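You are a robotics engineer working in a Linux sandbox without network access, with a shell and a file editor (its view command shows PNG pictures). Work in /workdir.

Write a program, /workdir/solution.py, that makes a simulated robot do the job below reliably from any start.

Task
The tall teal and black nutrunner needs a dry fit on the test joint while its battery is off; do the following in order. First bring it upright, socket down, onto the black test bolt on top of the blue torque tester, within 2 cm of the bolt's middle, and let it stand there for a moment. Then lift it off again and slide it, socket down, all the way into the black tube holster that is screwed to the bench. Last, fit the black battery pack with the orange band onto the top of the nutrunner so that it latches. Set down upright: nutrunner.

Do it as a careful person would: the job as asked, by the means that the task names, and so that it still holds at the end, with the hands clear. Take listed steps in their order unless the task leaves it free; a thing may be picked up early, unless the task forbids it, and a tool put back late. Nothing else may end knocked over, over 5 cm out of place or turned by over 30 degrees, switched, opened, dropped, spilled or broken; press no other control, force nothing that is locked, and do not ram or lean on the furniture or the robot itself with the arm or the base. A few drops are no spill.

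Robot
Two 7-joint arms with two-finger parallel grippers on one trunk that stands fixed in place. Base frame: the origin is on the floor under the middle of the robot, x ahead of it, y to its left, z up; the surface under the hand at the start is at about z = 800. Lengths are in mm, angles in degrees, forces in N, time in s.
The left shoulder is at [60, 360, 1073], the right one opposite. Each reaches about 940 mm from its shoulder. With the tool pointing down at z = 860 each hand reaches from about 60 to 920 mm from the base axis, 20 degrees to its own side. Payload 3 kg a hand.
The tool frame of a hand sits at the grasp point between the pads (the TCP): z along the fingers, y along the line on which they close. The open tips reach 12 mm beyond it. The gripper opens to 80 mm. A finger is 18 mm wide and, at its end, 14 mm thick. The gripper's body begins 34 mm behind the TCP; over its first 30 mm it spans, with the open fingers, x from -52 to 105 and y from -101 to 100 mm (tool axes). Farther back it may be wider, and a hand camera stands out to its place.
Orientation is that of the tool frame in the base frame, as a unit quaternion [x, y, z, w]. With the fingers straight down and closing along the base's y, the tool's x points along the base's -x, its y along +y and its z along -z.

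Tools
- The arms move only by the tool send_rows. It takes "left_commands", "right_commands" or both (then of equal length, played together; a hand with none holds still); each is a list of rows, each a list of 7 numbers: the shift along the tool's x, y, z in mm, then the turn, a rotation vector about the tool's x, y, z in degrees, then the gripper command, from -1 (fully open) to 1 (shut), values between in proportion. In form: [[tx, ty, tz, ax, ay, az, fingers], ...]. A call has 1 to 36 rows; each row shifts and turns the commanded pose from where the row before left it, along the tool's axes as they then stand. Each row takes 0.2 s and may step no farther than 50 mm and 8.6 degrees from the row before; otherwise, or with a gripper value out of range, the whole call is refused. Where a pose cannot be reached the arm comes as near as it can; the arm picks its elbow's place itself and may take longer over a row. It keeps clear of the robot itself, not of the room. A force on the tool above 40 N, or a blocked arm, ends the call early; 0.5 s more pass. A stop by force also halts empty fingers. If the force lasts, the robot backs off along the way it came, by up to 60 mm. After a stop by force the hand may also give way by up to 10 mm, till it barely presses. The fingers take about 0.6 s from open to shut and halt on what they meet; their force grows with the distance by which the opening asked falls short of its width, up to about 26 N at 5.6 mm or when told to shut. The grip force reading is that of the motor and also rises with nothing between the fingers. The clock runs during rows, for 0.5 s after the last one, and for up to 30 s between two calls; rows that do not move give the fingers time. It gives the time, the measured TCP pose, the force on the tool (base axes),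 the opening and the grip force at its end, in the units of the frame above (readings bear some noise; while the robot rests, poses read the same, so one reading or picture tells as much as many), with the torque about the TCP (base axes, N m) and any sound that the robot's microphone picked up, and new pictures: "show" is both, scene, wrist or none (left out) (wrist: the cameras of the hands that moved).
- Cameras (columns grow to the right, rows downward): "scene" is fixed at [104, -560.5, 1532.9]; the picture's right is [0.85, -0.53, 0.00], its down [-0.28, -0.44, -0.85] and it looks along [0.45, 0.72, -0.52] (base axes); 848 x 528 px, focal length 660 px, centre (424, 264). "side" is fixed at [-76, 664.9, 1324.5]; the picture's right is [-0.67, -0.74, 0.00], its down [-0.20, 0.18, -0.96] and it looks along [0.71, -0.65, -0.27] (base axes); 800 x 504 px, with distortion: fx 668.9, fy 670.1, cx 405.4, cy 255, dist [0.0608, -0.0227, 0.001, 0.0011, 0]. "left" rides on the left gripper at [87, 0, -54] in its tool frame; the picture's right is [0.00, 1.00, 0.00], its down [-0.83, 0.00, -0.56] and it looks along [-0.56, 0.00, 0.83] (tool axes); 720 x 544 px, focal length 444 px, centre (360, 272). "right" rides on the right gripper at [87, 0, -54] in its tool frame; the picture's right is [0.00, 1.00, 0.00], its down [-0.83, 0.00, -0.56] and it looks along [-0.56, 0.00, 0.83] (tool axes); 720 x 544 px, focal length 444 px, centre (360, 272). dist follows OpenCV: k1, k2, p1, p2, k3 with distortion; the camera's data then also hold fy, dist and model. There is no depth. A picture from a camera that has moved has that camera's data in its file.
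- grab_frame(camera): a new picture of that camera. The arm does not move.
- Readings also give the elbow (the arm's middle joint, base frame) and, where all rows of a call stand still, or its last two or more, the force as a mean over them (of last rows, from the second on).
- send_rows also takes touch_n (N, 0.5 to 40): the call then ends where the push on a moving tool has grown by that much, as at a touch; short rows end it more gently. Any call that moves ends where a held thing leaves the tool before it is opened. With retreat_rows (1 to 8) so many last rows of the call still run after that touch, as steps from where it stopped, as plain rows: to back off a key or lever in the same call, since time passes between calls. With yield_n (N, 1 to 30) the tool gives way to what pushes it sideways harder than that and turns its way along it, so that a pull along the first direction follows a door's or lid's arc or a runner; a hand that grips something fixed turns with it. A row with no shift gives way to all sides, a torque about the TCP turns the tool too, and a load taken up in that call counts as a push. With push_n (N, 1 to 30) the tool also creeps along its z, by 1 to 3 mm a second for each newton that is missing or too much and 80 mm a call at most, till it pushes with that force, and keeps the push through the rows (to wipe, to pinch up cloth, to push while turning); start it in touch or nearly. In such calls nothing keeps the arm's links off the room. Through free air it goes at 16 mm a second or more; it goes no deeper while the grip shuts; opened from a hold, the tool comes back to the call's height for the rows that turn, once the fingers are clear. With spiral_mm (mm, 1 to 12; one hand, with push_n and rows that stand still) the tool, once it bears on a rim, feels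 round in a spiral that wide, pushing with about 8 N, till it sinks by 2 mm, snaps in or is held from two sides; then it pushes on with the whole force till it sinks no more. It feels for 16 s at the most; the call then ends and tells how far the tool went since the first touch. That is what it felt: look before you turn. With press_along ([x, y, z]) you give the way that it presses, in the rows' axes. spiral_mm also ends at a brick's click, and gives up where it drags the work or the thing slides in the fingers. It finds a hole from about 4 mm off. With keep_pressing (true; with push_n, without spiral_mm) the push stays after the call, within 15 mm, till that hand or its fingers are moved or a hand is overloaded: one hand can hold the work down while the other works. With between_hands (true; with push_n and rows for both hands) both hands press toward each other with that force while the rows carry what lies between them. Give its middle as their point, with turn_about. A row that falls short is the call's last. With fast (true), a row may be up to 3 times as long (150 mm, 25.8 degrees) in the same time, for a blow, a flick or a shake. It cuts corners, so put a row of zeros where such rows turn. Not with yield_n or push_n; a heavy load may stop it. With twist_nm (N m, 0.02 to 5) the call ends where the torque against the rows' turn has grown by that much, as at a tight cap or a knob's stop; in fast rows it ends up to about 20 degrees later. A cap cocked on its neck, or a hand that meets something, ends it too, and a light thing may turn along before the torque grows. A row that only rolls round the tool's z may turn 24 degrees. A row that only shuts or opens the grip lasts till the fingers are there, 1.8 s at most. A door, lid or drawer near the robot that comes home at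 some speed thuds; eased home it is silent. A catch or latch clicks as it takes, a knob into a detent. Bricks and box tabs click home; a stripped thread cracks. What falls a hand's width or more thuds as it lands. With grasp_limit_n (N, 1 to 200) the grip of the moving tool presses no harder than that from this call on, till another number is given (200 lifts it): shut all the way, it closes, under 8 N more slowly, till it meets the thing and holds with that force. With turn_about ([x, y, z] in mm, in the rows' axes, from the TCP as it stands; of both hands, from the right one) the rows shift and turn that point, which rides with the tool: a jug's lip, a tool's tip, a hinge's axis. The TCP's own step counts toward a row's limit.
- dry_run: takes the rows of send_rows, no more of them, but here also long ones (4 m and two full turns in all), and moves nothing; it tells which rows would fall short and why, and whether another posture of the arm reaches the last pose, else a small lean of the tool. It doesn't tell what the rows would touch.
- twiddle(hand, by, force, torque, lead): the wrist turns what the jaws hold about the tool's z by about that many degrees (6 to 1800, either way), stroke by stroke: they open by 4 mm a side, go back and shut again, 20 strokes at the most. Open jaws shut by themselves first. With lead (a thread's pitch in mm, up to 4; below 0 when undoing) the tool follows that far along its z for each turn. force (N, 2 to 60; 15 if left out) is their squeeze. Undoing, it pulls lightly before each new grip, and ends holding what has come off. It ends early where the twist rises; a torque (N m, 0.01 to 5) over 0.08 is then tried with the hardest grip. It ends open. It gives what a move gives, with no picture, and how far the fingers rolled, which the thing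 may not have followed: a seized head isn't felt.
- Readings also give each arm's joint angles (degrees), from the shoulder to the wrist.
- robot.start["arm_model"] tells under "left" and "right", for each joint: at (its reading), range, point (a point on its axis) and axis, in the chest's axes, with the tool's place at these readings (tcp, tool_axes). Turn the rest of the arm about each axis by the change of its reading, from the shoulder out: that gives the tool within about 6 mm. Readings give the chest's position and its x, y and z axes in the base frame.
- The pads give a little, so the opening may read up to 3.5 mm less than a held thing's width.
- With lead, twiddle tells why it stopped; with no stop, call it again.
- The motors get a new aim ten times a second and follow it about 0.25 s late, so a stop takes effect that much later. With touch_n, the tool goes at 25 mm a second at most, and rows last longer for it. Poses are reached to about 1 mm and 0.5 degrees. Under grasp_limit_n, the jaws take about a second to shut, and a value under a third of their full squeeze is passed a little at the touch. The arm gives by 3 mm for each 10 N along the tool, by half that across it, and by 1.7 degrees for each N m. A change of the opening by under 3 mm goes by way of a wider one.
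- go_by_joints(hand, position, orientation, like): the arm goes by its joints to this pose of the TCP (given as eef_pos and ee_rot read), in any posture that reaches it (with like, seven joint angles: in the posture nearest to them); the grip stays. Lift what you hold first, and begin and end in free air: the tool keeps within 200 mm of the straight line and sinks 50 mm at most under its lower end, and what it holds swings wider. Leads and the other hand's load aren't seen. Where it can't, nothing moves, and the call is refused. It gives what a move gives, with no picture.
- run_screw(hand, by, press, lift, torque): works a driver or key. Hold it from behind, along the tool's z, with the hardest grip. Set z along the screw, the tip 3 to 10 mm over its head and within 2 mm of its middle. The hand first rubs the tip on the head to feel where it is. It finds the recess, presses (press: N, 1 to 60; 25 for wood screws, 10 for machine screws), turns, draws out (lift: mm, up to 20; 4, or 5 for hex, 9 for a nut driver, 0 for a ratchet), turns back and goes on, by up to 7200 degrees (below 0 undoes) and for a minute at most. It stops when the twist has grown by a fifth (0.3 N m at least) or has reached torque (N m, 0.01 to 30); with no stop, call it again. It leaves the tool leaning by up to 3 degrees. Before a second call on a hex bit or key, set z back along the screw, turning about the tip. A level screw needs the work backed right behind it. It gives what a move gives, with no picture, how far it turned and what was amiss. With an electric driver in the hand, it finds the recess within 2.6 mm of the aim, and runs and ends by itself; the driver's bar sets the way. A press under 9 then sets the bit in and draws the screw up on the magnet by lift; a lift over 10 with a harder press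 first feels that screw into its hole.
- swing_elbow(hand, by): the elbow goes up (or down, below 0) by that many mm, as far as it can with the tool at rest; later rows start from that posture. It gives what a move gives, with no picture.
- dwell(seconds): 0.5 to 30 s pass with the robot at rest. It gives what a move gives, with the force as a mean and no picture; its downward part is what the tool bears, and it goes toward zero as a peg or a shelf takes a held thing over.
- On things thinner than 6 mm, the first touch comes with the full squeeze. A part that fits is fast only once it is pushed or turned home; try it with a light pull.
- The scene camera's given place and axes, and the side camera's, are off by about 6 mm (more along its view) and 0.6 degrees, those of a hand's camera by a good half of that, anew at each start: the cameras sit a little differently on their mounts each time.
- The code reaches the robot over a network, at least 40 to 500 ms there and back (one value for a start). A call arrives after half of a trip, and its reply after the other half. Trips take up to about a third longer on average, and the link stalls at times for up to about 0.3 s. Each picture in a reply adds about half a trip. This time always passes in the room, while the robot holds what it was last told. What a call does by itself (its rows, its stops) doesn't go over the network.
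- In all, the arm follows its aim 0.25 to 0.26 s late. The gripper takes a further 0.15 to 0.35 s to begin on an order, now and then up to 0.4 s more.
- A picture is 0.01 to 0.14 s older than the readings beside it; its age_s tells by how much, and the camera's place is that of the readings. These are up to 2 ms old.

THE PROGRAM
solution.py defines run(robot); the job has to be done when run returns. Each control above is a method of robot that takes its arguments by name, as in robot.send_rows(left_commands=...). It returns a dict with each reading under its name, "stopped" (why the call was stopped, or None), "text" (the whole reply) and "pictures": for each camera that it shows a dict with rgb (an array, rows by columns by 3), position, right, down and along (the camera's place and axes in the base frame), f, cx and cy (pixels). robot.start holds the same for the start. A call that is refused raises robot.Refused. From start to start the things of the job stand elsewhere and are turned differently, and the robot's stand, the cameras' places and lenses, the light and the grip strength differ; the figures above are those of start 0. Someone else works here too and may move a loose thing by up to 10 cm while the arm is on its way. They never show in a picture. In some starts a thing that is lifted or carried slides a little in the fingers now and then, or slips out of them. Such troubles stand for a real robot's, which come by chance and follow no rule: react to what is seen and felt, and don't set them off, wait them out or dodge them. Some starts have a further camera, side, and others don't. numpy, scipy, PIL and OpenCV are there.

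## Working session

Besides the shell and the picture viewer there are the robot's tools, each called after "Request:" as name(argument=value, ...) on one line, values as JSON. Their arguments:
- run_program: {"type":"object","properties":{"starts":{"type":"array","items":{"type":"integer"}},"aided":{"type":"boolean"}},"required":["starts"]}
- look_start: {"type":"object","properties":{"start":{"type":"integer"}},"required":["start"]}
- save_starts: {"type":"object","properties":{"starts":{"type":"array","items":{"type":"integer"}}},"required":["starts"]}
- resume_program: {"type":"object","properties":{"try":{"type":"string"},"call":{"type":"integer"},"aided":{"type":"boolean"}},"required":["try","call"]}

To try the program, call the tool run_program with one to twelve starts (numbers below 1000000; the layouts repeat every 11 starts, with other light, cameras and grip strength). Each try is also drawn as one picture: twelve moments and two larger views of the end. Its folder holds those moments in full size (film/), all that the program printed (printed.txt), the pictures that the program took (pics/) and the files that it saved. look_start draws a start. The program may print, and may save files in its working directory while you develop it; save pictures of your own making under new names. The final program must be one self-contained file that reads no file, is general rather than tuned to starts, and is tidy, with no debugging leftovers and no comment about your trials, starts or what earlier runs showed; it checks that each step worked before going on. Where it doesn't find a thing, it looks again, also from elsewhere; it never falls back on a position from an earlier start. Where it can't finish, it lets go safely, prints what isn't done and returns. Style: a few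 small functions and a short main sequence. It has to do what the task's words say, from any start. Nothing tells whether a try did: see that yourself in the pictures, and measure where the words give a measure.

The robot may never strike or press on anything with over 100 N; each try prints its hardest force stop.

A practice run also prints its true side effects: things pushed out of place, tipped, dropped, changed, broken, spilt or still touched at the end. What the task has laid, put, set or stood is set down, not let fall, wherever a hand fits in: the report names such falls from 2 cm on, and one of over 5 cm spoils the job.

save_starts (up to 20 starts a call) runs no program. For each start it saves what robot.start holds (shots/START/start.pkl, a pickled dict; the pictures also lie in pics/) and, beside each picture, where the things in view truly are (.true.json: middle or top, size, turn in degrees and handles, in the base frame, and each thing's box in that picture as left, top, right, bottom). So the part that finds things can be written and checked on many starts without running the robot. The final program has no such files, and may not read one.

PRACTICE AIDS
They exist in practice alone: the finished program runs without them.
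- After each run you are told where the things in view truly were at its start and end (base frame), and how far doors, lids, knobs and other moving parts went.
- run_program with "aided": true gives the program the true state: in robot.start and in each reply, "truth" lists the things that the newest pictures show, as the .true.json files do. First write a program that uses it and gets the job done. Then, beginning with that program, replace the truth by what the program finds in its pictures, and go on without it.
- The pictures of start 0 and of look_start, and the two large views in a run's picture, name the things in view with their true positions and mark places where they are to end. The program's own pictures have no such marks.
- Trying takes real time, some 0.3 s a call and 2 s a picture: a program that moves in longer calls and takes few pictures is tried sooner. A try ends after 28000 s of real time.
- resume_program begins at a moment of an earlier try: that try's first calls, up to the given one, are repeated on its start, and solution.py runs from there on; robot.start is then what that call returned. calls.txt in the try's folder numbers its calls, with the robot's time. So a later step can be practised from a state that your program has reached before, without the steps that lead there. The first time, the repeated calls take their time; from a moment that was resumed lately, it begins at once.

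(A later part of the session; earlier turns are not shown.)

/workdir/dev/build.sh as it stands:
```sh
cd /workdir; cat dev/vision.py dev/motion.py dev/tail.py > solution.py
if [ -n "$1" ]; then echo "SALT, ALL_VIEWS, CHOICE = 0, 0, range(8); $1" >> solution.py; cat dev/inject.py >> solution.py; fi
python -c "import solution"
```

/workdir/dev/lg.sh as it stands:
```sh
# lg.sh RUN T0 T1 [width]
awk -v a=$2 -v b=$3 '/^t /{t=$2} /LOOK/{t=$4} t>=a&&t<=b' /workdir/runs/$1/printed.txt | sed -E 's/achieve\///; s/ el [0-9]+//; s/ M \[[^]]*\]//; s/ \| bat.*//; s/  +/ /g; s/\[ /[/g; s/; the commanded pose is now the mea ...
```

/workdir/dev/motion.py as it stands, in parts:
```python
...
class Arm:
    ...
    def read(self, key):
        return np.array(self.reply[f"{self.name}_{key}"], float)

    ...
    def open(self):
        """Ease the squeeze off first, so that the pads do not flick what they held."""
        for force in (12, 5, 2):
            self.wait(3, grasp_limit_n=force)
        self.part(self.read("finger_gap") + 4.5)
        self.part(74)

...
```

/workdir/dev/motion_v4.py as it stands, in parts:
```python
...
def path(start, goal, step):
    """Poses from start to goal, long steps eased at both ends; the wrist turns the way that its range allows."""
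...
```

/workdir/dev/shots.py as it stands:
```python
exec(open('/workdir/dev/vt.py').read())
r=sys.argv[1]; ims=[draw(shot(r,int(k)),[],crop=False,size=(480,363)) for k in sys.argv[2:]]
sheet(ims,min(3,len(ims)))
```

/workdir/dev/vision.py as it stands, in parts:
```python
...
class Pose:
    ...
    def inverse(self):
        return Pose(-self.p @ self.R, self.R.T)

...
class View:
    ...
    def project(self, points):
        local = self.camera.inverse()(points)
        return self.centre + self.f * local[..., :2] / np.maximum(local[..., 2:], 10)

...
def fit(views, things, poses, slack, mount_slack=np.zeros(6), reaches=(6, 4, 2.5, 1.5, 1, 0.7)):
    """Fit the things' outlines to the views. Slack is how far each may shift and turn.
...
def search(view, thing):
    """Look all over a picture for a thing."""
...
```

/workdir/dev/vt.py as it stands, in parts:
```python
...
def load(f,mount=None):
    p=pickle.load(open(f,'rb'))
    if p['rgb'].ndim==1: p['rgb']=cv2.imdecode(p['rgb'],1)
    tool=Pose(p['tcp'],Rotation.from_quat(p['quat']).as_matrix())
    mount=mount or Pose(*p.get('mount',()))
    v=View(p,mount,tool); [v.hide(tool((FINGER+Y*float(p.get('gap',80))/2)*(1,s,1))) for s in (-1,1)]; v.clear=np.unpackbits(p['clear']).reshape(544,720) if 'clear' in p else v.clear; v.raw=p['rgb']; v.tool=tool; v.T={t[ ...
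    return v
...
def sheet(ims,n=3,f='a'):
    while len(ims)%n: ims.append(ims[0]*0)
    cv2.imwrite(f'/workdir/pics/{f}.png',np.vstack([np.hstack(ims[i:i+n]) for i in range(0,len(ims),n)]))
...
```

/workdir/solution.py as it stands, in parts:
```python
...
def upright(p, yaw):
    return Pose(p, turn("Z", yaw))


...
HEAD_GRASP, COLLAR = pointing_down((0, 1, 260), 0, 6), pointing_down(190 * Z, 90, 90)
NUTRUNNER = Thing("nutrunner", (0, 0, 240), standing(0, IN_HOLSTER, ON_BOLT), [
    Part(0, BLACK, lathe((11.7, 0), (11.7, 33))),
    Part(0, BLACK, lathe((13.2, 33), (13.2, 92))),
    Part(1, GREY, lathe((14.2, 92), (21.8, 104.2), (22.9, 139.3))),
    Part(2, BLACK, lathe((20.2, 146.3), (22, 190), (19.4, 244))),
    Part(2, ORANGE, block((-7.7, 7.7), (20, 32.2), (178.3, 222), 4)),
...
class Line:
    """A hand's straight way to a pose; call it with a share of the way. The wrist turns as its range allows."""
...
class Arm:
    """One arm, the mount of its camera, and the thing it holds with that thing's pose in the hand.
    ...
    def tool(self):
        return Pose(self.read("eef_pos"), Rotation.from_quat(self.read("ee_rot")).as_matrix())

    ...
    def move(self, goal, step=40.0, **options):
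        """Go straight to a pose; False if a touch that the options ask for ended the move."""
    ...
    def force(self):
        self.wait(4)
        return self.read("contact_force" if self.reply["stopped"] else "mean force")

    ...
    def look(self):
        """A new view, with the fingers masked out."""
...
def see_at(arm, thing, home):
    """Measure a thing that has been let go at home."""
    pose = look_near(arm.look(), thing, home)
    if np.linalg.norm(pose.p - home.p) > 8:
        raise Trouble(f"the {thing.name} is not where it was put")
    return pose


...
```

View /workdir/pics/a.png

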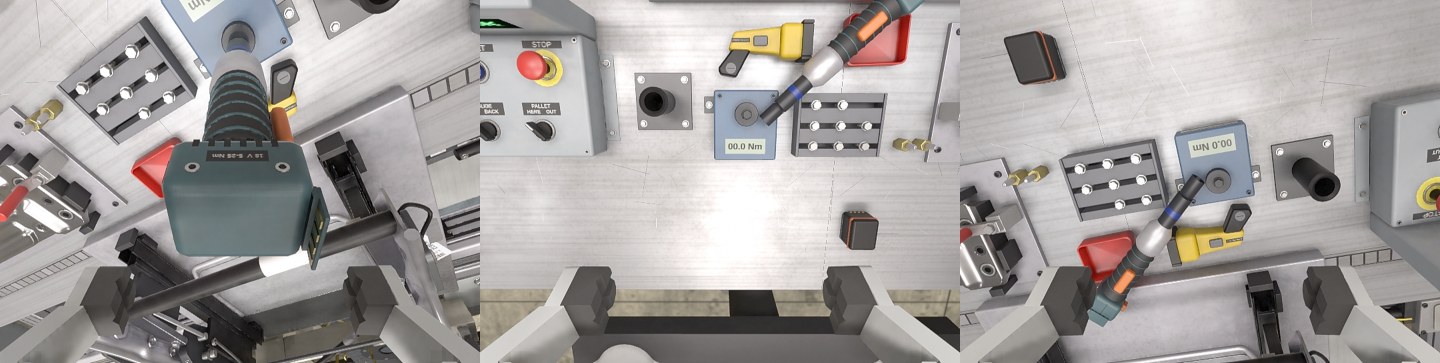

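```bash
cd /workdir; cat dev/state.py; cat /tmp/r93.py | head -40; sh dev/lg.sh 072_start153 0 153 200 | cut -c1-200 | head -70
```

```text
# prints python source with the mount and held pose of a saved shot
import sys,pickle,numpy as np
p=pickle.load(open(f'/workdir/runs/{sys.argv[1]}/shot_{int(sys.argv[2]):03d}.pkl','rb'))
f=lambda q:f'Pose({q[0].tolist()}, np.array({q[1].tolist()}))' if q else 'None'
print('\nMOUNT0 =',f(p['mount'])); print('HELD0 =',f(p['held']))
def _run(robot):
    arm, guard = Arm(robot, "left"), Arm(robot, "right"); arm.other, guard.other = guard, arm
    arm.mount = MOUNT0
    places = {TESTER.name: upright((750.2,125.1,800.4), -89.8), HOLSTER.name: upright((769.9,270.4,800.3), 0.1), NUTRUNNER.name: Pose((770,270,815.4), turn('XZ', -0.6, -23.1))}
    print(achieve(fit_battery, arm, places))
t 1.6 withdraw/part/wait [525.5 -100.7 1287.2] yaw 0 F [-0. 0. -0.] gap 79.7 0.1 [24 -3 5 90 0 93 29]
t 6.9 look_round/withdraw [559.5 -480. 1130.2] yaw 15 F [0.4 -0.4 0.6] gap 79.7 0.1 [-1 -21 -22 151 129 49 -150]
t 10.5 look_round/lookouts/move [420.8 139.1 1389.2] yaw -0 F [0. -0. -0.1] gap 80.0 0.1 
 LOOK 0 t 11.6 look_round/lookouts | cor [586.0, 94.0, 940.0] -107.0 0
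 fit nutrunner 0.75 0.47 [586.6 93.9 799.9] yaw -107.2 tilt 0.0
 fit torque tester 0.40 0.42 [679. 89.8 800.1] yaw -0.2 tilt 0.0
 fit holster 0.99 0.88 [718.6 218.8 799.7] yaw 90.1 tilt 0.0
t 31.2 look_round/lookouts/move [649. 122. 1271.4] yaw -180 F [-0.2 -0.1 0.1] gap 80.0 0.0 
 LOOK 1 t 32.4 look_round/lookouts | cor [586.0, 94.0, 940.0] -107.0 0
 fit torque tester 0.97 0.75 [697.4 75.7 799. ] yaw -89.9 tilt 0.0
t 41.7 look_round/move [599.2 166.3 1164.1] yaw -15 F [-0.1 -0.1 0.1] gap 80.0 0.1 
 LOOK 2 t 42.8 look_round | cor [586.0, 94.0, 940.0] -107.0 0
t 47.1 look_round/move [697.7 253.1 1159. ] yaw -90 F [0. -0. -0.4] gap 80.0 0.1 
 LOOK 3 t 48.2 look_round | cor [586.0, 94.0, 940.0] -107.0 0
t 54.3 look_round/move [612.4 12.7 1154. ] yaw 55 F [0.1 0.1 -0.1] gap 80.0 0.0 
 LOOK 4 t 55.5 look_round | cor [586.0, 94.0, 940.0] -107.0 0
 cal torque tester [699.8 74.6 799.1] yaw -90.0 tilt 0.0 [89. 98. 91. 96. 93.]
 cal holster [719.7 219.5 799.4] yaw 90.0 tilt 0.0 [100. 100. 100. 99. 99.]
t 62.0 dry_fit/take_hold/reach_for/move [588.8 92.8 1169.6] yaw -107 F [0. 0.1 -0.1] gap 80.0 0.1 
 LOOK 5 t 63.1 lift_nutrunner/take_hold/reach_for | cor [586.0, 94.0, 940.0] -107.0 0
 fit nutrunner 0.90 0.60 [586.2 93.7 798.6] yaw -107.1 tilt 0.0
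t 66.2 dry_fit/take_hold/reach_for/move [586.8 93.6 1170.6] yaw -107 F [0.2 0.2 -0.3] gap 80.0 0.1 
t 70.4 dry_fit/take_hold/reach_for/move [585.8 94.1 1112.1] yaw -107 F [0.2 0.2 0.1] gap 80.0 0.1 
 LOOK 6 t 71.5 lift_nutrunner/take_hold/reach_for | cor [586.0, 94.0, 940.0] -107.0 0
 fit nutrunner 0.89 0.67 [586.3 93.5 798.2] yaw -107.1 tilt 0.0
t 74.7 dry_fit/take_hold/reach_for/move [587.4 93.2 1112.7] yaw -107 F [-0.2 0.1 -0.1] gap 80.0 0.0 
t 78.8 dry_fit/take_hold/reach_for/move [588. 93. 1057.7] yaw -107 F [-0.2 -0.3 -0.2] gap 80.0 0.1 
t 81.1 dry_fit/lift_nutrunner/reach_for/hold/wait [587.6 93. 1057.9] yaw -107 F [-0.5 0.2 0.1] gap 61.8 20.7 
t 85.4 lift_nutrunner/carry/move [587.6 95.4 1058. ] yaw -24 F [0.3 -0.6 0.3] gap 61.8 20.8 
 LOOK 7 t 86.5 dry_fit/lift_nutrunner/look_at_load | cor [588.0, 95.0, 940.0] -24.0 0
 near 0.88 0 [587.6 93.8 798.8] yaw -24.1 tilt 0.4
 held [28.2 -0.8 257.7] 1.04
t 88.9 dry_fit/lift_nutrunner/post [542.2 -5.2 1009.2] yaw 66 F [0.5 0. -0.1] gap 79.7 0.1 [22 10 4 138 135 65 -158]
t 91.6 lift_nutrunner/post/move [564.7 44.7 989.1] yaw 66 F [0.1 0. 0.2] gap 79.7 0.2 [25 18 6 129 139 62 -160]
t 95.2 lift_nutrunner/post/move [587.3 95.9 989.1] yaw 66 F [-0.2 0.3 0.1] gap 79.7 0.1 [27 24 7 119 141 57 -160]
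t 97.2 dry_fit/post/part/wait [587.4 95.9 989.1] yaw 66 F [0.1 -0. 0.1] gap 45.9 0.2 [27 24 7 119 141 57 -160]
t 100.2 dry_fit/bring/carry/move [588.2 94.1 1169.2] yaw -24 F [-0.1 -0.1 -8.4] gap 61.8 20.6 | other F [-0.2 -0.1 0.2] gap 45.9 [28 13 8 118 137 48 -151]
 LOOK 8 t 101.3 lift_nutrunner/bring/look_at_load | cor [588.0, 94.0, 1051.0] -24.0 0
 near 0.88 0 [588.6 93. 909.5] yaw -24.4 tilt 0.4
 held [27.9 -0.7 258.2] 0.55
t 104.2 dry_fit/bring/carry/move [586.8 95.1 1169.6] yaw -24 F [-0.2 0. -8.6] gap 61.8 21.0 | other F [0.6 0. 0.4] gap 45.9 [28 12 8 118 137 48 -150]
t 107.4 bring/carry/move [699.2 75.3 1157.4] yaw -31 F [0.3 -0.2 -8.2] gap 61.8 20.9 | other F [-1. 0.2 -0.4] gap 45.9 [26 25 5 101 136 44 -148]
 LOOK 9 t 108.5 dry_fit/bring/look_at_load | cor [699.0, 75.0, 1039.0] -31.0 0
 near 0.88 0 [698.3 74.3 897.5] yaw -30.6 tilt 0.4
 held [28. -0.4 258.2] 0.34
t 111.4 bring/carry/move [699.5 73.9 1158.7] yaw -31 F [0.2 0.1 -8.8] gap 61.8 21.1 | other F [-0.2 0.3 -0.8] gap 45.9 [26 25 5 101 136 45 -148]
t 114.1 dry_fit/stand_on_bolt/bring/carry/move [699.6 74.1 1125.8] yaw -31 F [-0.2 0.1 -8.3] gap 61.8 20.7 | other F [-0.5 0.3 -1.4] gap 45.9 [26 28 4 102 138 47 -151]
 LOOK 10 t 115.3 dry_fit/lower_into/bring/look_at_load | cor [699.0, 75.0, 1008.0] -31.0 0
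 near 0.88 0 [700. 75.9 866.3] yaw -31.1 tilt 0.3
 held [27.4 -0.4 258.2] 0.53
t 118.3 dry_fit/stand_on_bolt/bring/carry/move [700.2 74. 1125.4] yaw -31 F [-0. 0.1 -8.6] gap 61.8 21.0 | other F [0.3 -0.5 0. ] gap 45.9 [26 28 5 102 138 47 -151]
t 120.8 dry_fit/lower_into/shift/move [700.3 74.3 1118.7] yaw -31 F [0.2 -0.2 -8.1] gap 61.8 20.8 STOP ['stopped in row 8 (left hand): touch'] | other F [-0.3 -0.4 0. ] gap 45.9 [26 29 4 102 138 48 -1
 probe [-0. -1.7 5.2]
t 123.5 dry_fit/stand_on_bolt/bring/carry/move [699.1 75. 1124.9] yaw -31 F [-0. -0.6 -8.5] gap 61.8 20.6 | other F [0.1 0.4 0.3] gap 45.9 [26 28 4 102 137 47 -150]
 LOOK 11 t 124.6 dry_fit/lower_into/bring/look_at_load | cor [699.0, 75.0, 1007.0] -31.0 0
 near 0.89 0 [699.9 74.6 865.1] yaw -30.5 tilt 0.2
 held [27.9 -0.8 258.2] 0.65
t 127.6 dry_fit/stand_on_bolt/bring/carry/move [699.1 73.2 1125.8] yaw -31 F [0. 0. -8.6] gap 61.8 20.7 | other F [-0.6 0.2 0.9] gap 45.9 [26 28 5 102 138 47 -151]
t 131.1 dry_fit/lower_into/shift/move [699.8 73.5 1112.7] yaw -31 F [0.8 -0.2 -7.2] gap 61.8 20.9 STOP ['stopped in row 13 (left hand): touch'] | other F [0.1 -0.1 -0.1] gap 45.9 [25 29 4 102 138 49 -
 probe [-1.1 -0.3 -0.9]
t 133.3 dry_fit/stands_free/part/wait [699.2 74.3 1039.9] yaw 59 F [0.1 0. -0. ] gap 57.8 0.1 [25 29 4 102 138 49 -152]
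t 134.9 dry_fit/stand_on_bolt/let_go/force/wait [699.9 73.4 1112.9] yaw -31 F [-0.1 0.1 -8.4] gap 61.8 20.6 | other F [-0.5 0.4 -0.4] gap 57.8 [25 29 4 102 138 49 -152]
t 136.9 dry_fit/stand_on_bolt/let_go/shift/move [700.1 73.3 1112.7] yaw -31 F [-0.1 0. -7. ] gap 61.8 20.4 | other F [-0.1 0.3 0.1] gap 57.8 [25 29 4 102 138 49 -152]
t 138.6 dry_fit/stand_on_bolt/let_go/force/wait [700.1 73.3 1112.7] yaw -31 F [-0.1 0.1 -6.8] gap 61.8 20.6 | other F [-0.7 -0.7 0.4] gap 57.8 [25 29 4 102 138 49 -152]
t 140.3 dry_fit/stand_on_bolt/let_go/shift/move [700.2 73.3 1112.7] yaw -31 F [-0.2 0.5 -3.8] gap 61.8 20.8 | other F [0.7 -0.6 -0.2] gap 57.8 [26 29 4 102 138 48 -151]
t 142.1 dry_fit/stand_on_bolt/let_go/force/wait [700.2 73.3 1112.7] yaw -31 F [-0.1 0.1 -3.2] gap 61.8 21.4 | other F [0.4 0.4 0. ] gap 57.8 [26 29 4 102 138 48 -151]
t 143.6 dry_fit/stand_on_bolt/let_go/shift/move [700.2 73.3 1112.7] yaw -31 F [-0.2 0.1 -0.8] gap 61.8 20.8 | other F [0.3 0.6 -0.2] gap 57.8 [26 29 4 102 138 48 -151]
t 145.3 dry_fit/stand_on_bolt/let_go/force/wait [700.1 73.3 1112.7] yaw -31 F [-0. 0.2 -0. ] gap 61.8 21.2 | other F [-0.5 -0.1 -0.8] gap 57.8 [26 29 4 102 138 48 -151]
t 146.8 dry_fit/stand_on_bolt/let_go/open/wait [700.1 73.3 1112.7] yaw -31 F [-0.1 0.1 -0. ] gap 61.8 12.3 | other F [-0.6 0. 0.1] gap 57.8 [26 29 4 102 138 48 -151]
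t 148.3 dry_fit/stand_on_bolt/let_go/open/wait [700.1 73.3 1112.7] yaw -31 F [-0. 0.4 0.2] gap 61.8 4.3 | other F [0. 1.1 -0.2] gap 57.8 [26 29 4 102 138 48 -151]
```

```bash
cd /workdir; sh dev/build.sh; python dev/state.py 072_start153 16 >> solution.py; cat >> solution.py <<'EOF'
def _run(robot):
    arm, guard = Arm(robot, "left"), Arm(robot, "right"); arm.other, guard.other = guard, arm
    arm.mount = MOUNT0
    print(robot.start['text'])
    arm.look()
    print(arm.reply['text'])
    arm.look()
    print(arm.reply['text'])
EOF
```

```text
(no output)
```

Request:
resume_program(try="072_start153", call=72, aided=true)

```text
start 153: the program ran to its end; ended at 203 s after 2 calls; force stops 0; side effects: none; picture: runs/073_start153/film.png
truly, at the start (base frame, mm): cordless nutrunner middle [586.0, 94.0, 940.0], turned -107.0 degrees; torque tester middle [680.0, 75.0, 826.0], turned -90.0 degrees; tool holster top [720.0, 220.0, 812.0], turned -90.0 degrees; direction switch middle [572.0, 67.0, 1062.0], slid to 0.0 (shut 0.0, open 12.0); nutrunner trigger middle [612.0, 86.0, 1000.0], slid to -0.0 (shut 0.0, open 6.0); pallet switch middle [675.0, 405.0, 882.0], turned to 0.0 degrees (shut 0.0, open 90.0); emergency stop button middle [770.0, 390.0, 898.0], slid to 0.0 (shut 0.0, open 8.0); slide switch middle [675.0, 495.0, 882.0], turned to 0.0 degrees (shut 0.0, open 90.0)
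truly, at the end (base frame, mm): cordless nutrunner middle [785.0, -56.0, 859.0], turned 44.0 degrees; torque tester middle [680.0, 75.0, 826.0], turned -90.0 degrees; tool holster top [720.0, 220.0, 812.0], turned -90.0 degrees; test bolt middle [700.0, 75.0, 856.0], turned to 0.0 degrees (shut 0.0, open 790.0); scanner trigger middle [816.0, 53.0, 834.0], slid to -0.0 (shut 0.0, open 4.0); flange bolt middle [715.0, -45.0, 826.0], turned 48.0 degrees; flange bolt middle [680.0, -45.0, 826.0], turned -21.0 degrees; nutrunner trigger middle [825.0, -99.0, 889.0], slid to -0.0 (shut 0.0, open 6.0); flange bolt middle [645.0, -45.0, 826.0], turned -90.0 degrees; barcode scanner middle [804.0, 46.0, 821.0], turned -90.0 degrees; flange bolt middle [715.0, -90.0, 826.0], turned 71.0 degrees; flange bolt middle [680.0, -90.0, 826.0], turned 2.0 degrees; left nest clamp middle [705.0, -320.0, 882.0], turned to 0.0 degrees (shut 0.0, open 100.0); flange bolt middle [645.0, -90.0, 826.0], turned -67.0 degrees; bolt tray middle [680.0, -90.0, 818.0], turned -90.0 degrees; seat pan middle [729.0, -560.0, 843.0], turned -90.0 degrees
truly, parts that move: direction switch slides from 0 (shut) to 12 (open) mm: 0 at the start, 0 to 0.1 on the way, 0.1 at the end; nutrunner trigger slides from 0 (shut) to 6 (open) mm: -0 at the start, -0 to -0 on the way, -0 at the end; pallet switch turns from 0 (shut) to 90 (open) degrees: 0 at the start, 0 to 0 on the way, 0 at the end; emergency stop button slides from 0 (shut) to 8 (open) mm: 0 at the start, 0 to 0 on the way, 0 at the end; slide switch turns from 0 (shut) to 90 (open) degrees: 0 at the start, 0 to 0 on the way, 0 at the end; left nest clamp turns from 0 (shut) to 100 (open) degrees: 0 at the start, 0 to 0 on the way, 0 at the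 end; right nest clamp turns from 0 (shut) to 100 (open) degrees: 0 at the start, 0 to 0 on the way, 0 at the end; test bolt turns from 0 (shut) to 790 (open) degrees: 0 at the start, 0 to 0 on the way, 0 at the end
                                                                                                                                                                                                                                                                                                                                                                                                                                                                                                                                                                                                                                                                                                                                                                                                                                                                                                                                                                                                                                                                                                                                                                                                                                                                                                                                                                                                                                                                                                                                                                                                                                                                                                                                                                                                                                                                                                                                                                                                                                                                                                                                                                                                                                                                        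                                                                                                                                                                                                                                                                                                                   RETURNED
```

```bash
cd /workdir; cut -c1-300 runs/073_start153/printed.txt | grep -v "^right_\|^chest" | head -50; sh dev/build.sh; python dev/state.py 072_start153 16 >> solution.py; cat >> solution.py <<'EOF'
def _run(robot):
    arm, guard = Arm(robot, "left"), Arm(robot, "right"); arm.other, guard.other = guard, arm
    arm.mount = MOUNT0
    arm.look()
    goal = upright((699.8, 74.8, 853.0), -31.0) * HEAD_GRASP
    line = Line(arm, goal)
    print(goal.p, arm.tool.p)
    for s in (0.15, 0.3, 0.45, 0.6, 0.8, 1):
        arm.move(line(s), 6, touch_n=3)
        arm.look()
EOF
```

```text
time_s: 200.2
left_eef_pos: [700.4, 75.5, 1112.6]
left_ee_rot: [0.266, 0.962, -0.015, 0.052]
left_contact_force: [0.2, -0.5, -0.3]
left_mean force: [0.11, 0.01, -0.34]
left_moment: [-0.03, -0.01, 0.01]
left_finger_gap: 80.0
left_grasp_force: 0.0
left_joint angles: [17.7, 23.1, 7.6, 82.5, -2.3, 68.4, -5.6]
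left_elbow: [247.0, 287.5, 1332.0]
left joints allow a turn about the tool's z of: [210.0, -130.0]
   LOOK 0 t 201.3  | cor [787.0, -55.0, 860.0] 44.0 87
time_s: 201.3
left_eef_pos: [700.4, 75.5, 1112.5]
left_ee_rot: [0.266, 0.962, -0.015, 0.052]
left_contact_force: [-0.4, -0.4, -0.4]
left_mean force: [-0.24, 0.05, 0.03]
left_moment: [0.01, -0.02, 0.0]
left_finger_gap: 80.0
left_grasp_force: 0.0
left_joint angles: [17.7, 23.1, 7.6, 82.5, -2.3, 68.4, -5.6]
left_elbow: [247.0, 287.5, 1332.0]
left joints allow a turn about the tool's z of: [210.0, -130.0]
   LOOK 1 t 202.7  | cor [785.0, -56.0, 859.0] 44.0 87
time_s: 202.7
left_eef_pos: [700.4, 75.5, 1112.6]
left_ee_rot: [0.266, 0.962, -0.015, 0.052]
left_contact_force: [0.0, 0.2, 0.5]
left_mean force: [-0.35, 0.13, -0.19]
left_moment: [-0.03, 0.01, -0.02]
left_finger_gap: 80.0
left_grasp_force: 0.1
left_joint angles: [17.7, 23.1, 7.6, 82.5, -2.3, 68.4, -5.6]
left_elbow: [247.0, 287.5, 1332.0]
left joints allow a turn about the tool's z of: [210.0, -130.0]
                                                                                                                                                                                                                                                                                                            
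```

Request:
resume_program(try="072_start153", call=71, aided=true)

```text
start 153: the program ran to its end; ended at 222 s after 13 calls; force stops 0; side effects: none; picture: runs/074_start153/film.png
truly, at the start (base frame, mm): cordless nutrunner middle [586.0, 94.0, 940.0], turned -107.0 degrees; torque tester middle [680.0, 75.0, 826.0], turned -90.0 degrees; tool holster top [720.0, 220.0, 812.0], turned -90.0 degrees; direction switch middle [572.0, 67.0, 1062.0], slid to 0.0 (shut 0.0, open 12.0); nutrunner trigger middle [612.0, 86.0, 1000.0], slid to -0.0 (shut 0.0, open 6.0); pallet switch middle [675.0, 405.0, 882.0], turned to 0.0 degrees (shut 0.0, open 90.0); emergency stop button middle [770.0, 390.0, 898.0], slid to 0.0 (shut 0.0, open 8.0); slide switch middle [675.0, 495.0, 882.0], turned to 0.0 degrees (shut 0.0, open 90.0)
truly, at the end (base frame, mm): cordless nutrunner middle [700.0, 75.0, 995.0], turned -31.0 degrees; torque tester middle [680.0, 75.0, 826.0], turned -90.0 degrees; tool holster top [720.0, 220.0, 812.0], turned -90.0 degrees; direction switch middle [722.0, 55.0, 1117.0], slid to 0.1 (shut 0.0, open 12.0); nutrunner trigger middle [714.0, 98.0, 1055.0], slid to -0.0 (shut 0.0, open 6.0); test bolt middle [700.0, 75.0, 856.0], turned to 0.0 degrees (shut 0.0, open 790.0); scanner trigger middle [815.0, 52.0, 834.0], slid to -0.0 (shut 0.0, open 4.0); flange bolt middle [715.0, -45.0, 826.0], turned 48.0 degrees; flange bolt middle [680.0, -45.0, 826.0], turned -21.0 degrees; flange bolt middle [645.0, -45.0, 826.0], turned -90.0 degrees; barcode scanner middle [803.0, 44.0, 821.0], turned -90.0 degrees; flange bolt middle [715.0, -90.0, 826.0], turned 71.0 degrees; flange bolt middle [680.0, -90.0,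 826.0], turned 2.0 degrees; left nest clamp middle [705.0, -320.0, 882.0], turned to 0.0 degrees (shut 0.0, open 100.0); flange bolt middle [645.0, -90.0, 826.0], turned -67.0 degrees; bolt tray middle [680.0, -90.0, 818.0], turned -90.0 degrees
truly, parts that move: direction switch slides from 0 (shut) to 12 (open) mm: 0 at the start, 0 to 0.1 on the way, 0.1 at the end; nutrunner trigger slides from 0 (shut) to 6 (open) mm: -0 at the start, -0 to -0 on the way, -0 at the end; pallet switch turns from 0 (shut) to 90 (open) degrees: 0 at the start, 0 to 0 on the way, 0 at the end; emergency stop button slides from 0 (shut) to 8 (open) mm: 0 at the start, 0 to 0 on the way, 0 at the end; slide switch turns from 0 (shut) to 90 (open) degrees: 0 at the start, 0 to 0 on the way, 0 at the end; left nest clamp turns from 0 (shut) to 100 (open) degrees: 0 at the start, 0 to 0 on the way, 0 at the end; right nest clamp turns from 0 (shut) to 100 (open) degrees: 0 at the start, 0 to 0 on the way, 0 at the end; test bolt turns from 0 (shut) to 790 (open) degrees: 0 at the start, 0 to 0 on the way, 0 at the end
                                                                                                                                                                                                                                                                                                                                                                                                                                                                                                                                                                                                                                                                                                                                                                                                                                                                                                                                                                                                                                                                                                                                                                                                                                                                                                                              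                                                                                                                                                                                                                                                                                                                                                                                                                                                                                                                                                                                                                                                                                                                                                                                                                                                                                                                                                                                                                                                                                                                                                                                                                                                             RETURNED
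```

```bash
cd /workdir; cut -c1-250 runs/074_start153/printed.txt | head -30; python dev/shots.py 074_start153 0 1 2 3 4 5
```

```text
   LOOK 0 t 197.1  | cor [700.0, 75.0, 995.0] -31.0 0
[ 700.3   75.7 1113. ] [ 700.5   77.1 1168.6]
t 200.1 move [ 700.5   76.2 1159.8] yaw -31 el 1331 F [-0.2  0.4 -0. ] M [-0.01, -0.02, 0.0] gap 80.0 0.0    
   LOOK 1 t 201.2  | cor [700.0, 75.0, 995.0] -31.0 0
t 204.2 move [ 701.2   76.9 1152. ] yaw -31 el 1331 F [0.1 0.4 0.2] M [-0.05, -0.03, 0.02] gap 80.0 0.0    
   LOOK 2 t 205.3  | cor [700.0, 75.0, 995.0] -31.0 0
t 208.2 move [ 700.2   76.5 1144. ] yaw -31 el 1331 F [ 0.  -0.1  0.3] M [0.01, -0.03, 0.02] gap 80.0 0.0    
   LOOK 3 t 209.3  | cor [700.0, 75.0, 995.0] -31.0 0
t 212.2 move [ 700.5   76.1 1135.1] yaw -31 el 1332 F [ 0.2  0.2 -0.2] M [-0.01, -0.04, 0.03] gap 80.0 0.1    
   LOOK 4 t 213.3  | cor [700.0, 75.0, 995.0] -31.0 0
t 216.2 move [ 699.6   76.3 1123.9] yaw -31 el 1332 F [ 0.  -0.  -0.3] M [-0.02, -0.01, -0.01] gap 80.0 0.1    
   LOOK 5 t 217.3  | cor [700.0, 75.0, 995.0] -31.0 0
t 220.3 move [ 700.6   76.  1112.6] yaw -31 el 1330 F [ 0.1  0.1 -0.1] M [0.01, 0.01, -0.01] gap 80.0 0.1    
   LOOK 6 t 221.4  | cor [700.0, 75.0, 995.0] -31.0 0
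                                                                                                                                                                                                                                                          
```

View /workdir/pics/a.png

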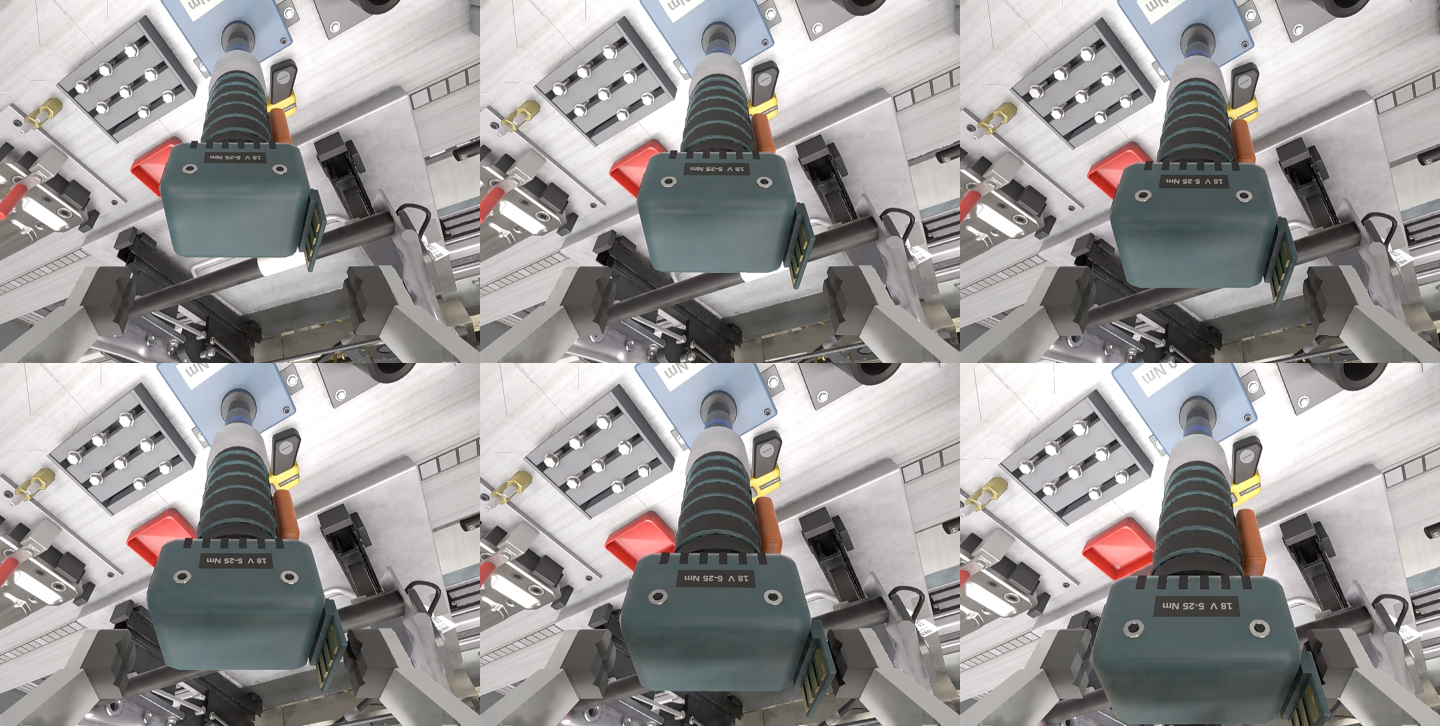

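```bash
cd /workdir; sh dev/build.sh; python dev/state.py 072_start153 16 >> solution.py; cat >> solution.py <<'EOF'
def _run(robot):
    arm, guard = Arm(robot, "left"), Arm(robot, "right"); arm.other, guard.other = guard, arm
    arm.mount = MOUNT0
    home = upright((699.8, 74.8, 853.0), -31.0)
    goal = home * HEAD_GRASP
    arm.move(goal + 4 * Z, 6, touch_n=3)
    see_at(arm, NUTRUNNER, home)
    for dz in (2, 1, 0, -1, -2, -3, -4, -5, -6):
        ok = arm.move(goal + dz * Z, 0.5, touch_n=1)
        print(arm.force())
        see_at(arm, NUTRUNNER, home)
EOF
```

```text
(no output)
```

Request:
resume_program(try="072_start153", call=71, aided=true)

```text
start 153: the program ran to its end; ended at 236 s after 23 calls; force stops 0; side effects: none; picture: runs/075_start153/film.png
truly, at the start (base frame, mm): cordless nutrunner middle [586.0, 94.0, 940.0], turned -107.0 degrees; torque tester middle [680.0, 75.0, 826.0], turned -90.0 degrees; tool holster top [720.0, 220.0, 812.0], turned -90.0 degrees; direction switch middle [572.0, 67.0, 1062.0], slid to 0.0 (shut 0.0, open 12.0); nutrunner trigger middle [612.0, 86.0, 1000.0], slid to -0.0 (shut 0.0, open 6.0); pallet switch middle [675.0, 405.0, 882.0], turned to 0.0 degrees (shut 0.0, open 90.0); emergency stop button middle [770.0, 390.0, 898.0], slid to 0.0 (shut 0.0, open 8.0); slide switch middle [675.0, 495.0, 882.0], turned to 0.0 degrees (shut 0.0, open 90.0)
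truly, at the end (base frame, mm): cordless nutrunner middle [792.0, -49.0, 865.0], turned 41.0 degrees; torque tester middle [680.0, 75.0, 826.0], turned -90.0 degrees; tool holster top [720.0, 220.0, 812.0], turned -90.0 degrees; test bolt middle [700.0, 75.0, 856.0], turned to 0.5 degrees (shut 0.0, open 790.0); scanner trigger middle [815.0, 52.0, 834.0], slid to -0.0 (shut 0.0, open 4.0); flange bolt middle [715.0, -45.0, 826.0], turned 48.0 degrees; flange bolt middle [680.0, -45.0, 826.0], turned -21.0 degrees; nutrunner trigger middle [832.0, -94.0, 893.0], slid to -0.0 (shut 0.0, open 6.0); flange bolt middle [645.0, -45.0, 826.0], turned -90.0 degrees; barcode scanner middle [803.0, 44.0, 821.0], turned -90.0 degrees; flange bolt middle [715.0, -90.0, 826.0], turned 71.0 degrees; flange bolt middle [680.0, -90.0, 826.0], turned 2.0 degrees; left nest clamp middle [705.0, -320.0, 882.0], turned to 0.0 degrees (shut 0.0, open 100.0); flange bolt middle [645.0, -90.0, 826.0], turned -67.0 degrees; bolt tray middle [680.0, -90.0, 818.0], turned -90.0 degrees; seat pan middle [729.0, -560.0, 843.0], turned -90.0 degrees
truly, parts that move: direction switch slides from 0 (shut) to 12 (open) mm: 0 at the start, 0 to 0 on the way, 0 at the end; nutrunner trigger slides from 0 (shut) to 6 (open) mm: -0 at the start, -0 to -0 on the way, -0 at the end; pallet switch turns from 0 (shut) to 90 (open) degrees: 0 at the start, 0 to 0 on the way, 0 at the end; emergency stop button slides from 0 (shut) to 8 (open) mm: 0 at the start, 0 to 0 on the way, 0 at the end; slide switch turns from 0 (shut) to 90 (open) degrees: 0 at the start, 0 to 0 on the way, 0 at the end; left nest clamp turns from 0 (shut) to 100 (open) degrees: 0 at the start, 0 to 0 on the way, 0 at the end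; scanner trigger slides from 0 (shut) to 4 (open) mm: -0 at the start, -0 to -0 on the way, -0 at the end; test bolt turns from 0 (shut) to 790 (open) degrees: 0.5 at the start, 0.5 to 0.5 on the way, 0.5 at the end
                                                                                                                                                                                                                                                                                                                                                                                                                                                                                                                                                                                                                                                                                                                                                                                                                                                                                                                                                                                                                                                                                                                                                                                                                                                                                                                                                                                                                                                                                                                                                                                                                                                                                                                                                                                                                                                                                                                                                                                                                                                                                                                                                                                                                                                                       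                                                                                                                                                                                                                                                             CRASH Trouble('the nutrunner is not to be seen at the fingers')
```

```bash
cd /workdir; cut -c1-200 runs/075_start153/printed.txt | head -60
```

```text
t 200.1 move [ 700.6   74.7 1116.4] yaw -31 el 1331 F [ 0.1 -0.2 -0. ] M [0.0, 0.0, 0.01] gap 80.0 0.1    
   LOOK 0 t 201.2 see_at | cor [700.0, 75.0, 995.0] -31.0 0
      near 0.88 0 [699.4  74.9 852.9] yaw -30.9 tilt 0.1
t 203.6 move [ 700.5   75.9 1115.4] yaw -31 el 1331 F [ 0.4  0.3 -0.3] M [0.0, 0.03, 0.01] gap 80.0 0.1    
t 205.3 force/wait [ 700.5   75.9 1115.4] yaw -31 el 1331 F [-0.   0.  -0.2] M [0.02, -0.01, -0.03] gap 80.0 0.0    
[-0.   0.  -0.2]
   LOOK 1 t 206.4 see_at | cor [700.0, 75.0, 995.0] -31.0 0
      near 0.90 0 [699.8  75.4 852.9] yaw -31.0 tilt 0.1
t 208.6 move [ 700.2   75.6 1113.9] yaw -31 el 1331 F [-0.2  0.1  0.2] M [0.04, -0.01, 0.0] gap 80.0 0.0    
t 210.4 force/wait [ 700.2   75.6 1114. ] yaw -31 el 1331 F [ 0.  -0.1 -0.3] M [0.02, 0.03, 0.03] gap 80.0 0.1    
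[ 0.  -0.1 -0.3]
   LOOK 2 t 211.5 see_at | cor [700.0, 75.0, 995.0] -31.0 0
      near 0.88 0 [699.5  75.1 853.1] yaw -31.0 tilt 0.1
t 213.8 move [ 700.6   76.  1112.9] yaw -31 el 1333 F [-0.3 -0.3  0. ] M [-0.01, 0.02, 0.01] gap 80.0 0.2    
t 215.5 force/wait [ 700.5   76.  1113. ] yaw -31 el 1333 F [ 0.  -0.1  0.2] M [0.0, 0.02, -0.03] gap 80.0 0.1    
[ 0.  -0.1  0.2]
   LOOK 3 t 216.6 see_at | cor [700.0, 75.0, 995.0] -31.0 0
      near 0.89 0 [699.6  75.  853.1] yaw -31.0 tilt 0.1
t 218.8 move [ 700.4   75.9 1112.2] yaw -31 el 1333 F [ 0.1 -0.2  0.4] M [0.03, 0.0, -0.03] gap 80.0 0.1    
t 220.6 force/wait [ 700.4   75.9 1112.2] yaw -31 el 1333 F [-0.2 -0.   0.3] M [0.01, -0.03, 0.04] gap 80.0 0.0    
[-0.2 -0.   0.3]
   LOOK 4 t 221.8 see_at | cor [700.0, 75.0, 995.0] -31.0 0
      near 0.89 0 [699.5  75.1 853.2] yaw -30.9 tilt 0.1
t 223.6 move [ 700.6   75.8 1112. ] yaw -31 el 1330 F [-0.8  0.5  0.2] M [0.01, 0.02, 0.01] gap 80.0 0.1 STOP ['stopped in row 3 (left hand): touch']  
t 225.4 force/wait [ 700.7   75.7 1112. ] yaw -31 el 1330 F [ 0.   0.1 -0.1] M [-0.01, 0.02, 0.02] gap 80.0 0.1    
[ 0.   0.1 -0.1]
   LOOK 5 t 226.5 see_at | cor [700.0, 75.0, 995.0] -31.0 0
      near 0.88 0 [699.6  75.1 853. ] yaw -31.1 tilt 0.1
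t 228.3 move [ 700.4   75.8 1112. ] yaw -31 el 1330 F [-0.4 -0.6  0.1] M [0.02, 0.01, -0.06] gap 80.0 0.0 STOP ['stopped in row 3 (left hand): touch']  
t 230.0 force/wait [ 700.4   75.8 1112. ] yaw -31 el 1330 F [ 0.1 -0.1  0. ] M [0.0, -0.02, 0.0] gap 80.0 0.0    
[ 0.1 -0.1  0. ]
   LOOK 6 t 231.1 see_at | cor [700.0, 75.0, 995.0] -32.0 0
      near 0.88 0 [699.6  75.  853. ] yaw -31.8 tilt 0.1
t 233.3 move [ 701.2   75.1 1110.8] yaw -31 el 1328 F [ 1.4 -0.1 -0.9] M [0.01, 0.0, -0.01] gap 80.0 0.1 STOP ['stopped in row 4 (left hand): touch']  
t 235.0 force/wait [ 701.    75.  1110.8] yaw -31 el 1328 F [0.3 0.1 0.1] M [0.01, 0.0, -0.01] gap 80.0 0.1    
[0.3 0.1 0.1]
   LOOK 7 t 236.1 see_at | cor [792.0, -49.0, 865.0] 41.0 90
      near 0.36 249 [623.9  24.3 884.4] yaw -11.6 tilt 16.0
Traceback (most recent call last):
  File "solution.py", line 1016, in run
    try: _run(robot)
         ~~~~^^^^^^^
  File "solution.py", line 1032, in _run
    see_at(arm, NUTRUNNER, home)
    ~~~~~~^^^^^^^^^^^^^^^^^^^^^^
  File "solution.py", line 654, in see_at
    pose = look_near(arm.look(), thing, home)
  File "solution.py", line 639, in look_near
    raise Trouble(f"the {thing.name} is not to be seen at the fingers")
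<run_path>.Trouble: the nutrunner is not to be seen at the fingers

                                                                                                                                                                                                        
```

```bash
cd /workdir; cat > /tmp/h.py <<'EOF'
import re,glob,numpy as np,collections
rows=[]
for f in sorted(glob.glob('runs/0[3-7]*/printed.txt')):
    last=None; fit=None
    for l in open(f):
        if 'LOOK' in l:
            m=re.search(r'cor \[([^\]]*)\] (\S+) (\S+)',l); last=[float(x) for x in m.group(1).split(',')] if m else None
        m=re.search(r'fit (\w+) \S+ \S+ \[([^\]]*)\]',l)
        if m: fit=(m.group(1),[float(x) for x in m.group(2).split()])
        if 'lift_nutrunner' in l and 'hold/wait' in l and last and fit and fit[0]=='nutrunner':
            p=[float(x) for x in re.search(r'\[([^\]]*)\]',l).group(1).split()]
            gap=float(re.search(r'gap (\S+)',l).group(1))
            rows.append((f.split('/')[1],p[2]-(last[2]-140),fit[1][2]-(last[2]-140),gap,last[2]))
a=np.array([r[1:] for r in rows]); print(len(a))
for nm,s in (('bench',a[:,3]<950),('bolt',a[:,3]>990)):
    print(nm,s.sum(),'height',np.percentile(a[s,0],[0,5,25,50,75,95,100]).round(1),'bias',np.percentile(a[s,1],[0,5,25,50,75,95,100]).round(1))
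for lo in np.arange(256,265,1):
    s=(a[:,0]>=lo)&(a[:,0]<lo+1)
    if s.any(): print(lo,s.sum(),np.percentile(a[s,2],[0,10,50,90,100]).round(1))
EOF
python /tmp/h.py; grep -h " gold " runs/0[3-7]*/printed.txt | awk '{print $2}' | sort -n | uniq -c | tr '\n' ';'; echo; grep -n -B6 " gold " runs/072_start151/printed.txt | cut -c1-220
```

```text
294
bench 169 height [257.2 258.3 259.3 259.8 260.5 261.4 263.3] bias [-2.2 -1.4 -0.7 -0.2  0.4  1.4  2.5]
bolt 125 height [257.  257.8 258.8 259.6 260.1 261.  261.9] bias [-2.5 -1.8 -1.  -0.5  0.   0.7  2. ]
257 14 [ 0.  61.8 62.  62.2 62.2]
258 48 [61.6 61.8 62.  62.2 62.4]
259 120 [61.7 61.8 62.  62.2 62.4]
260 88 [61.6 61.8 62.  62.2 62.4]
261 17 [61.9 61.9 62.  62.2 62.3]
262 6 [61.9 62.  62.  62.  62.1]
263 1 [61.8 61.8 61.8 61.8 61.8]
     14 -0.01;      8 -0.00;     16 0.00;     35 0.01;     28 0.02;     26 0.03;     15 0.04;      3 0.05;      6 0.06;      4 0.07;      2 0.08;      3 0.09;      1 0.11;      1 0.23;      1 0.31;      1 0.33;      1 0.35;      3 0.38;      3 0.39;      9 0.40;      7 0.41;     13 0.42;     15 0.43;     11 0.44;      3 0.45;      1 0.46;      1 1.18;      1 1.23;
154-t 349.6 achieve/fit_battery/grip_battery/take_hold/reach_for/hold/wait [ 481.4 -149.8  827.8] yaw -0 el 1264 F [0.1 0.  0.1] M [0.07, 0.0, -0.03] gap 49.9 36.3    
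155-t 352.4 achieve/fit_battery/carry_over/shift/move [ 480.5 -149.4  853.4] yaw -0 el 1278 F [ 0.5 -0.  -3.3] M [0.01, 0.0, -0.01] gap 49.9 36.1    
156-   LOOK 26 t 353.5 achieve/fit_battery/carry_over/look_at_load | cor [719.0, 221.0, 954.0] -23.0 1 | bat [479.0, -150.0, 852.0] -90.0 0
157-      near 0.98 0 [ 478.7 -148.7  826. ] yaw 90.1 tilt 0.2
158-      held [ 1.8  0.6 27.3] 1.21
159-   LOOK 27 t 354.9 achieve/fit_battery/carry_over | cor [719.0, 221.0, 954.0] -23.0 1 | bat [479.0, -150.0, 852.0] -90.0 0
160:      gold 0.09 31.00
--
184-t 428.8 achieve/fit_battery/grip_battery/take_hold/reach_for/hold/wait [ 481.1 -140.3  827.8] yaw 5 el 1270 F [ 0.2 -0.1 -0.1] M [0.01, 0.03, -0.03] gap 50.3 36.0    
185-t 431.5 achieve/fit_battery/carry_over/shift/move [ 480.7 -139.9  852.5] yaw 5 el 1280 F [-0.  -0.2 -3.5] M [0.0, -0.02, -0.01] gap 50.3 35.8    
186-   LOOK 33 t 432.6 achieve/fit_battery/carry_over/look_at_load | cor [719.0, 221.0, 954.0] -23.0 1 | bat [480.0, -140.0, 850.0] -85.0 0
187-      near 1.00 0 [ 479.8 -139.4  825.2] yaw 95.2 tilt 0.4
188-      held [ 0.9  0.7 27.3] 1.00
189-   LOOK 34 t 434.1 achieve/fit_battery/carry_over | cor [719.0, 221.0, 954.0] -23.0 1 | bat [480.0, -140.0, 850.0] -85.0 0
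190:      gold 0.23 31.00
```

```bash
cd /workdir; cat dev/vt.py; cat > /tmp/g.py <<'EOF'
exec(open('/workdir/dev/vt.py').read())
import glob,re,os
out=[]
for f in sorted(glob.glob('runs/0[3-7]*/printed.txt')):
    last=None
    for l in open(f):
        if 'LOOK' in l: last=l
        m=re.search(r' gold (\S+) (\S+)',l)
        if m:
            k=int(last.split()[1]); r=f.split('/')[1]
            if os.path.exists(f'runs/{r}/shot_{k:03d}.pkl'): out.append((r,k,float(m.group(1)),float(m.group(2))))
pickle.dump(out,open('/tmp/gold.pkl','wb')); print(len(out))
for o in out:
    if 0.065<o[2]<0.36 or o[2]>0.5: print(o)
EOF
python /tmp/g.py
```

```text
import sys,pickle,glob,time,json,builtins
sys.path.insert(0,'/workdir/dev')
import numpy as np
np.set_printoptions(precision=2,suppress=True,linewidth=180)
def fmt(a):
    if hasattr(a,'tilt'): return f'{a.p} yaw {wrap(a.yaw):.1f} tilt {a.tilt:.1f}'
    if isinstance(a,(float,np.floating)): return f'{a:.2f}'
    return str(a)
LOG=[]
def DEBUG(*a):
    LOG.append(a)
    if builtins.VERB: print('  ',*map(fmt,a))
builtins.DEBUG=DEBUG; builtins.VERB=True
exec(open('/workdir/dev/vision.py').read()+open('/workdir/dev/motion.py').read())
def shot(run,k): return load(glob.glob(f'/workdir/runs/{run}*/shot_{k:03d}.pkl')[0])
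def load(f,mount=None):
    p=pickle.load(open(f,'rb'))
    if p['rgb'].ndim==1: p['rgb']=cv2.imdecode(p['rgb'],1)
    tool=Pose(p['tcp'],Rotation.from_quat(p['quat']).as_matrix())
    mount=mount or Pose(*p.get('mount',()))
    v=View(p,mount,tool); [v.hide(tool((FINGER+Y*float(p.get('gap',80))/2)*(1,s,1))) for s in (-1,1)]; v.clear=np.unpackbits(p['clear']).reshape(544,720) if 'clear' in p else v.clear; v.raw=p['rgb']; v.tool=tool; v.T={t['name']:t for t in p.get('truth') or []}; v.file=f; v.where=p.get('where'); v.held=Pose(*p['held']) if p.get('held') else None
    return v
def true_pose(T,thing):
    if thing is NUTRUNNER: t=T['cordless nutrunner']; return upright(np.array(t['centre'])-140*Z,t['yaw'])
    if thing is BATTERY: t=T['battery pack']; return upright(np.array(t['centre'])-26*Z,t['yaw'])
    if thing is TESTER: t=T['torque tester']; return upright(np.array(t['centre'])+[20,0,-26],t['yaw'])
    t=T['tool holster']; return upright(np.array(t['top'])-12*Z,t['yaw'])
def draw(v,items,z=3,crop=True,size=(600,600)):
    im=cv2.resize((255*(v.raw[:,:,::-1]/255.)**.65).astype(np.uint8),None,fx=z,fy=z,interpolation=cv2.INTER_CUBIC); A=[]
    for th,po in items:
        P,n=outline(v,th,po)
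        if not len(P): continue
        m,c,w=edges(v,P,n,1); q=(v.project(P)+.5)*z-.5; A.append(q)
        for a,mm,cc,ww in zip(q,m,c,w): cv2.circle(im,tuple(np.round(a).astype(int)),2,(0,255,0) if abs(mm)<.5*ww and cc>.2 else (0,0,255),-1)
    if crop and A:
        A=np.vstack(A); c=(A.min(0)+A.max(0))/2; h=np.ptp(A,axis=0).max()+40
        s=size[0]/h; return cv2.warpAffine(im,np.array([[s,0,size[0]/2-s*c[0]],[0,s,size[1]/2-s*c[1]]]),size,flags=cv2.INTER_AREA)
    return cv2.resize(im,size,interpolation=cv2.INTER_AREA)
def sheet(ims,n=3,f='a'):
    while len(ims)%n: ims.append(ims[0]*0)
    cv2.imwrite(f'/workdir/pics/{f}.png',np.vstack([np.hstack(ims[i:i+n]) for i in range(0,len(ims),n)]))
def mv(m): return np.r_[m.p,Rotation.from_matrix(m.R).as_rotvec(degrees=True)]
CAM=Rotation.from_matrix(np.array([[0,1,0],[-.83,0,-.56],[-.56,0,.83]]).T).as_matrix()
def pic(run,k,gap=80):
    f=glob.glob(f'/workdir/runs/{run}*/pics/{k:03d}_left.json')[0]
    j=json.load(open(f)); R=Rotation.from_matrix(np.c_[j['right'],j['down'],j['along']]).as_matrix()@CAM.T
    tool=Pose(np.array(j['position'])-R@CAMERA_AT,R)
    j['rgb']=cv2.imread(f[:-4]+'png')[:,:,::-1]; v=View(j,Pose(),tool); v.raw=j['rgb']; v.tool=tool
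    [v.hide(tool((FINGER+Y*gap/2)*(1,k,1))) for k in (-1,1)]
    return v
232
('039_start8', 25, 0.09, 31.0)
('052_start66', 27, 0.09, 31.0)
('053_start76', 27, 0.07, 31.0)
('061_start115', 30, 0.07, 31.0)
('064_start43', 35, 0.08, 31.0)
('064_start71', 34, 1.23, -31.0)
('065_start126', 47, 1.18, 31.0)
('070_start132', 33, 0.08, 31.0)
('070_start132', 42, 0.33, -31.0)
('070_start136', 39, 0.07, 31.0)
('070_start136', 46, 0.11, 31.0)
('070_start136', 55, 0.35, -31.0)
('070_start145', 36, 0.31, -31.0)
('072_start146', 34, 0.07, 31.0)
('072_start151', 27, 0.09, 31.0)
('072_start151', 34, 0.23, 31.0)
```

```bash
cd /workdir; cat > /tmp/g2.py <<'EOF'
exec(open('/workdir/dev/vt.py').read())
sel=[('072_start151',27),('072_start151',34),('070_start136',46),('070_start136',55),('070_start145',36),('064_start71',34),('065_start126',47),('072_start146',34)]
ims=[]
for r,k in sel:
    v=load(f'/workdir/runs/{r}/shot_{k:03d}.pkl'); pose=v.tool*v.held
    end=31*np.sign(pose.inverse()(v.camera.p)[1])
    im=v.raw[:,:,::-1].copy()
    q=v.project(pose([(-16,end,2),(16,end,2),(16,end,7),(-16,end,7)]))
    cv2.polylines(im,[q.round().astype(np.int32)],True,(0,255,0),1)
    ims.append(cv2.resize(im[130:490,160:560],(400,360)))
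sheet(ims,4)
EOF
python /tmp/g2.py
```

```text
(no output)
```

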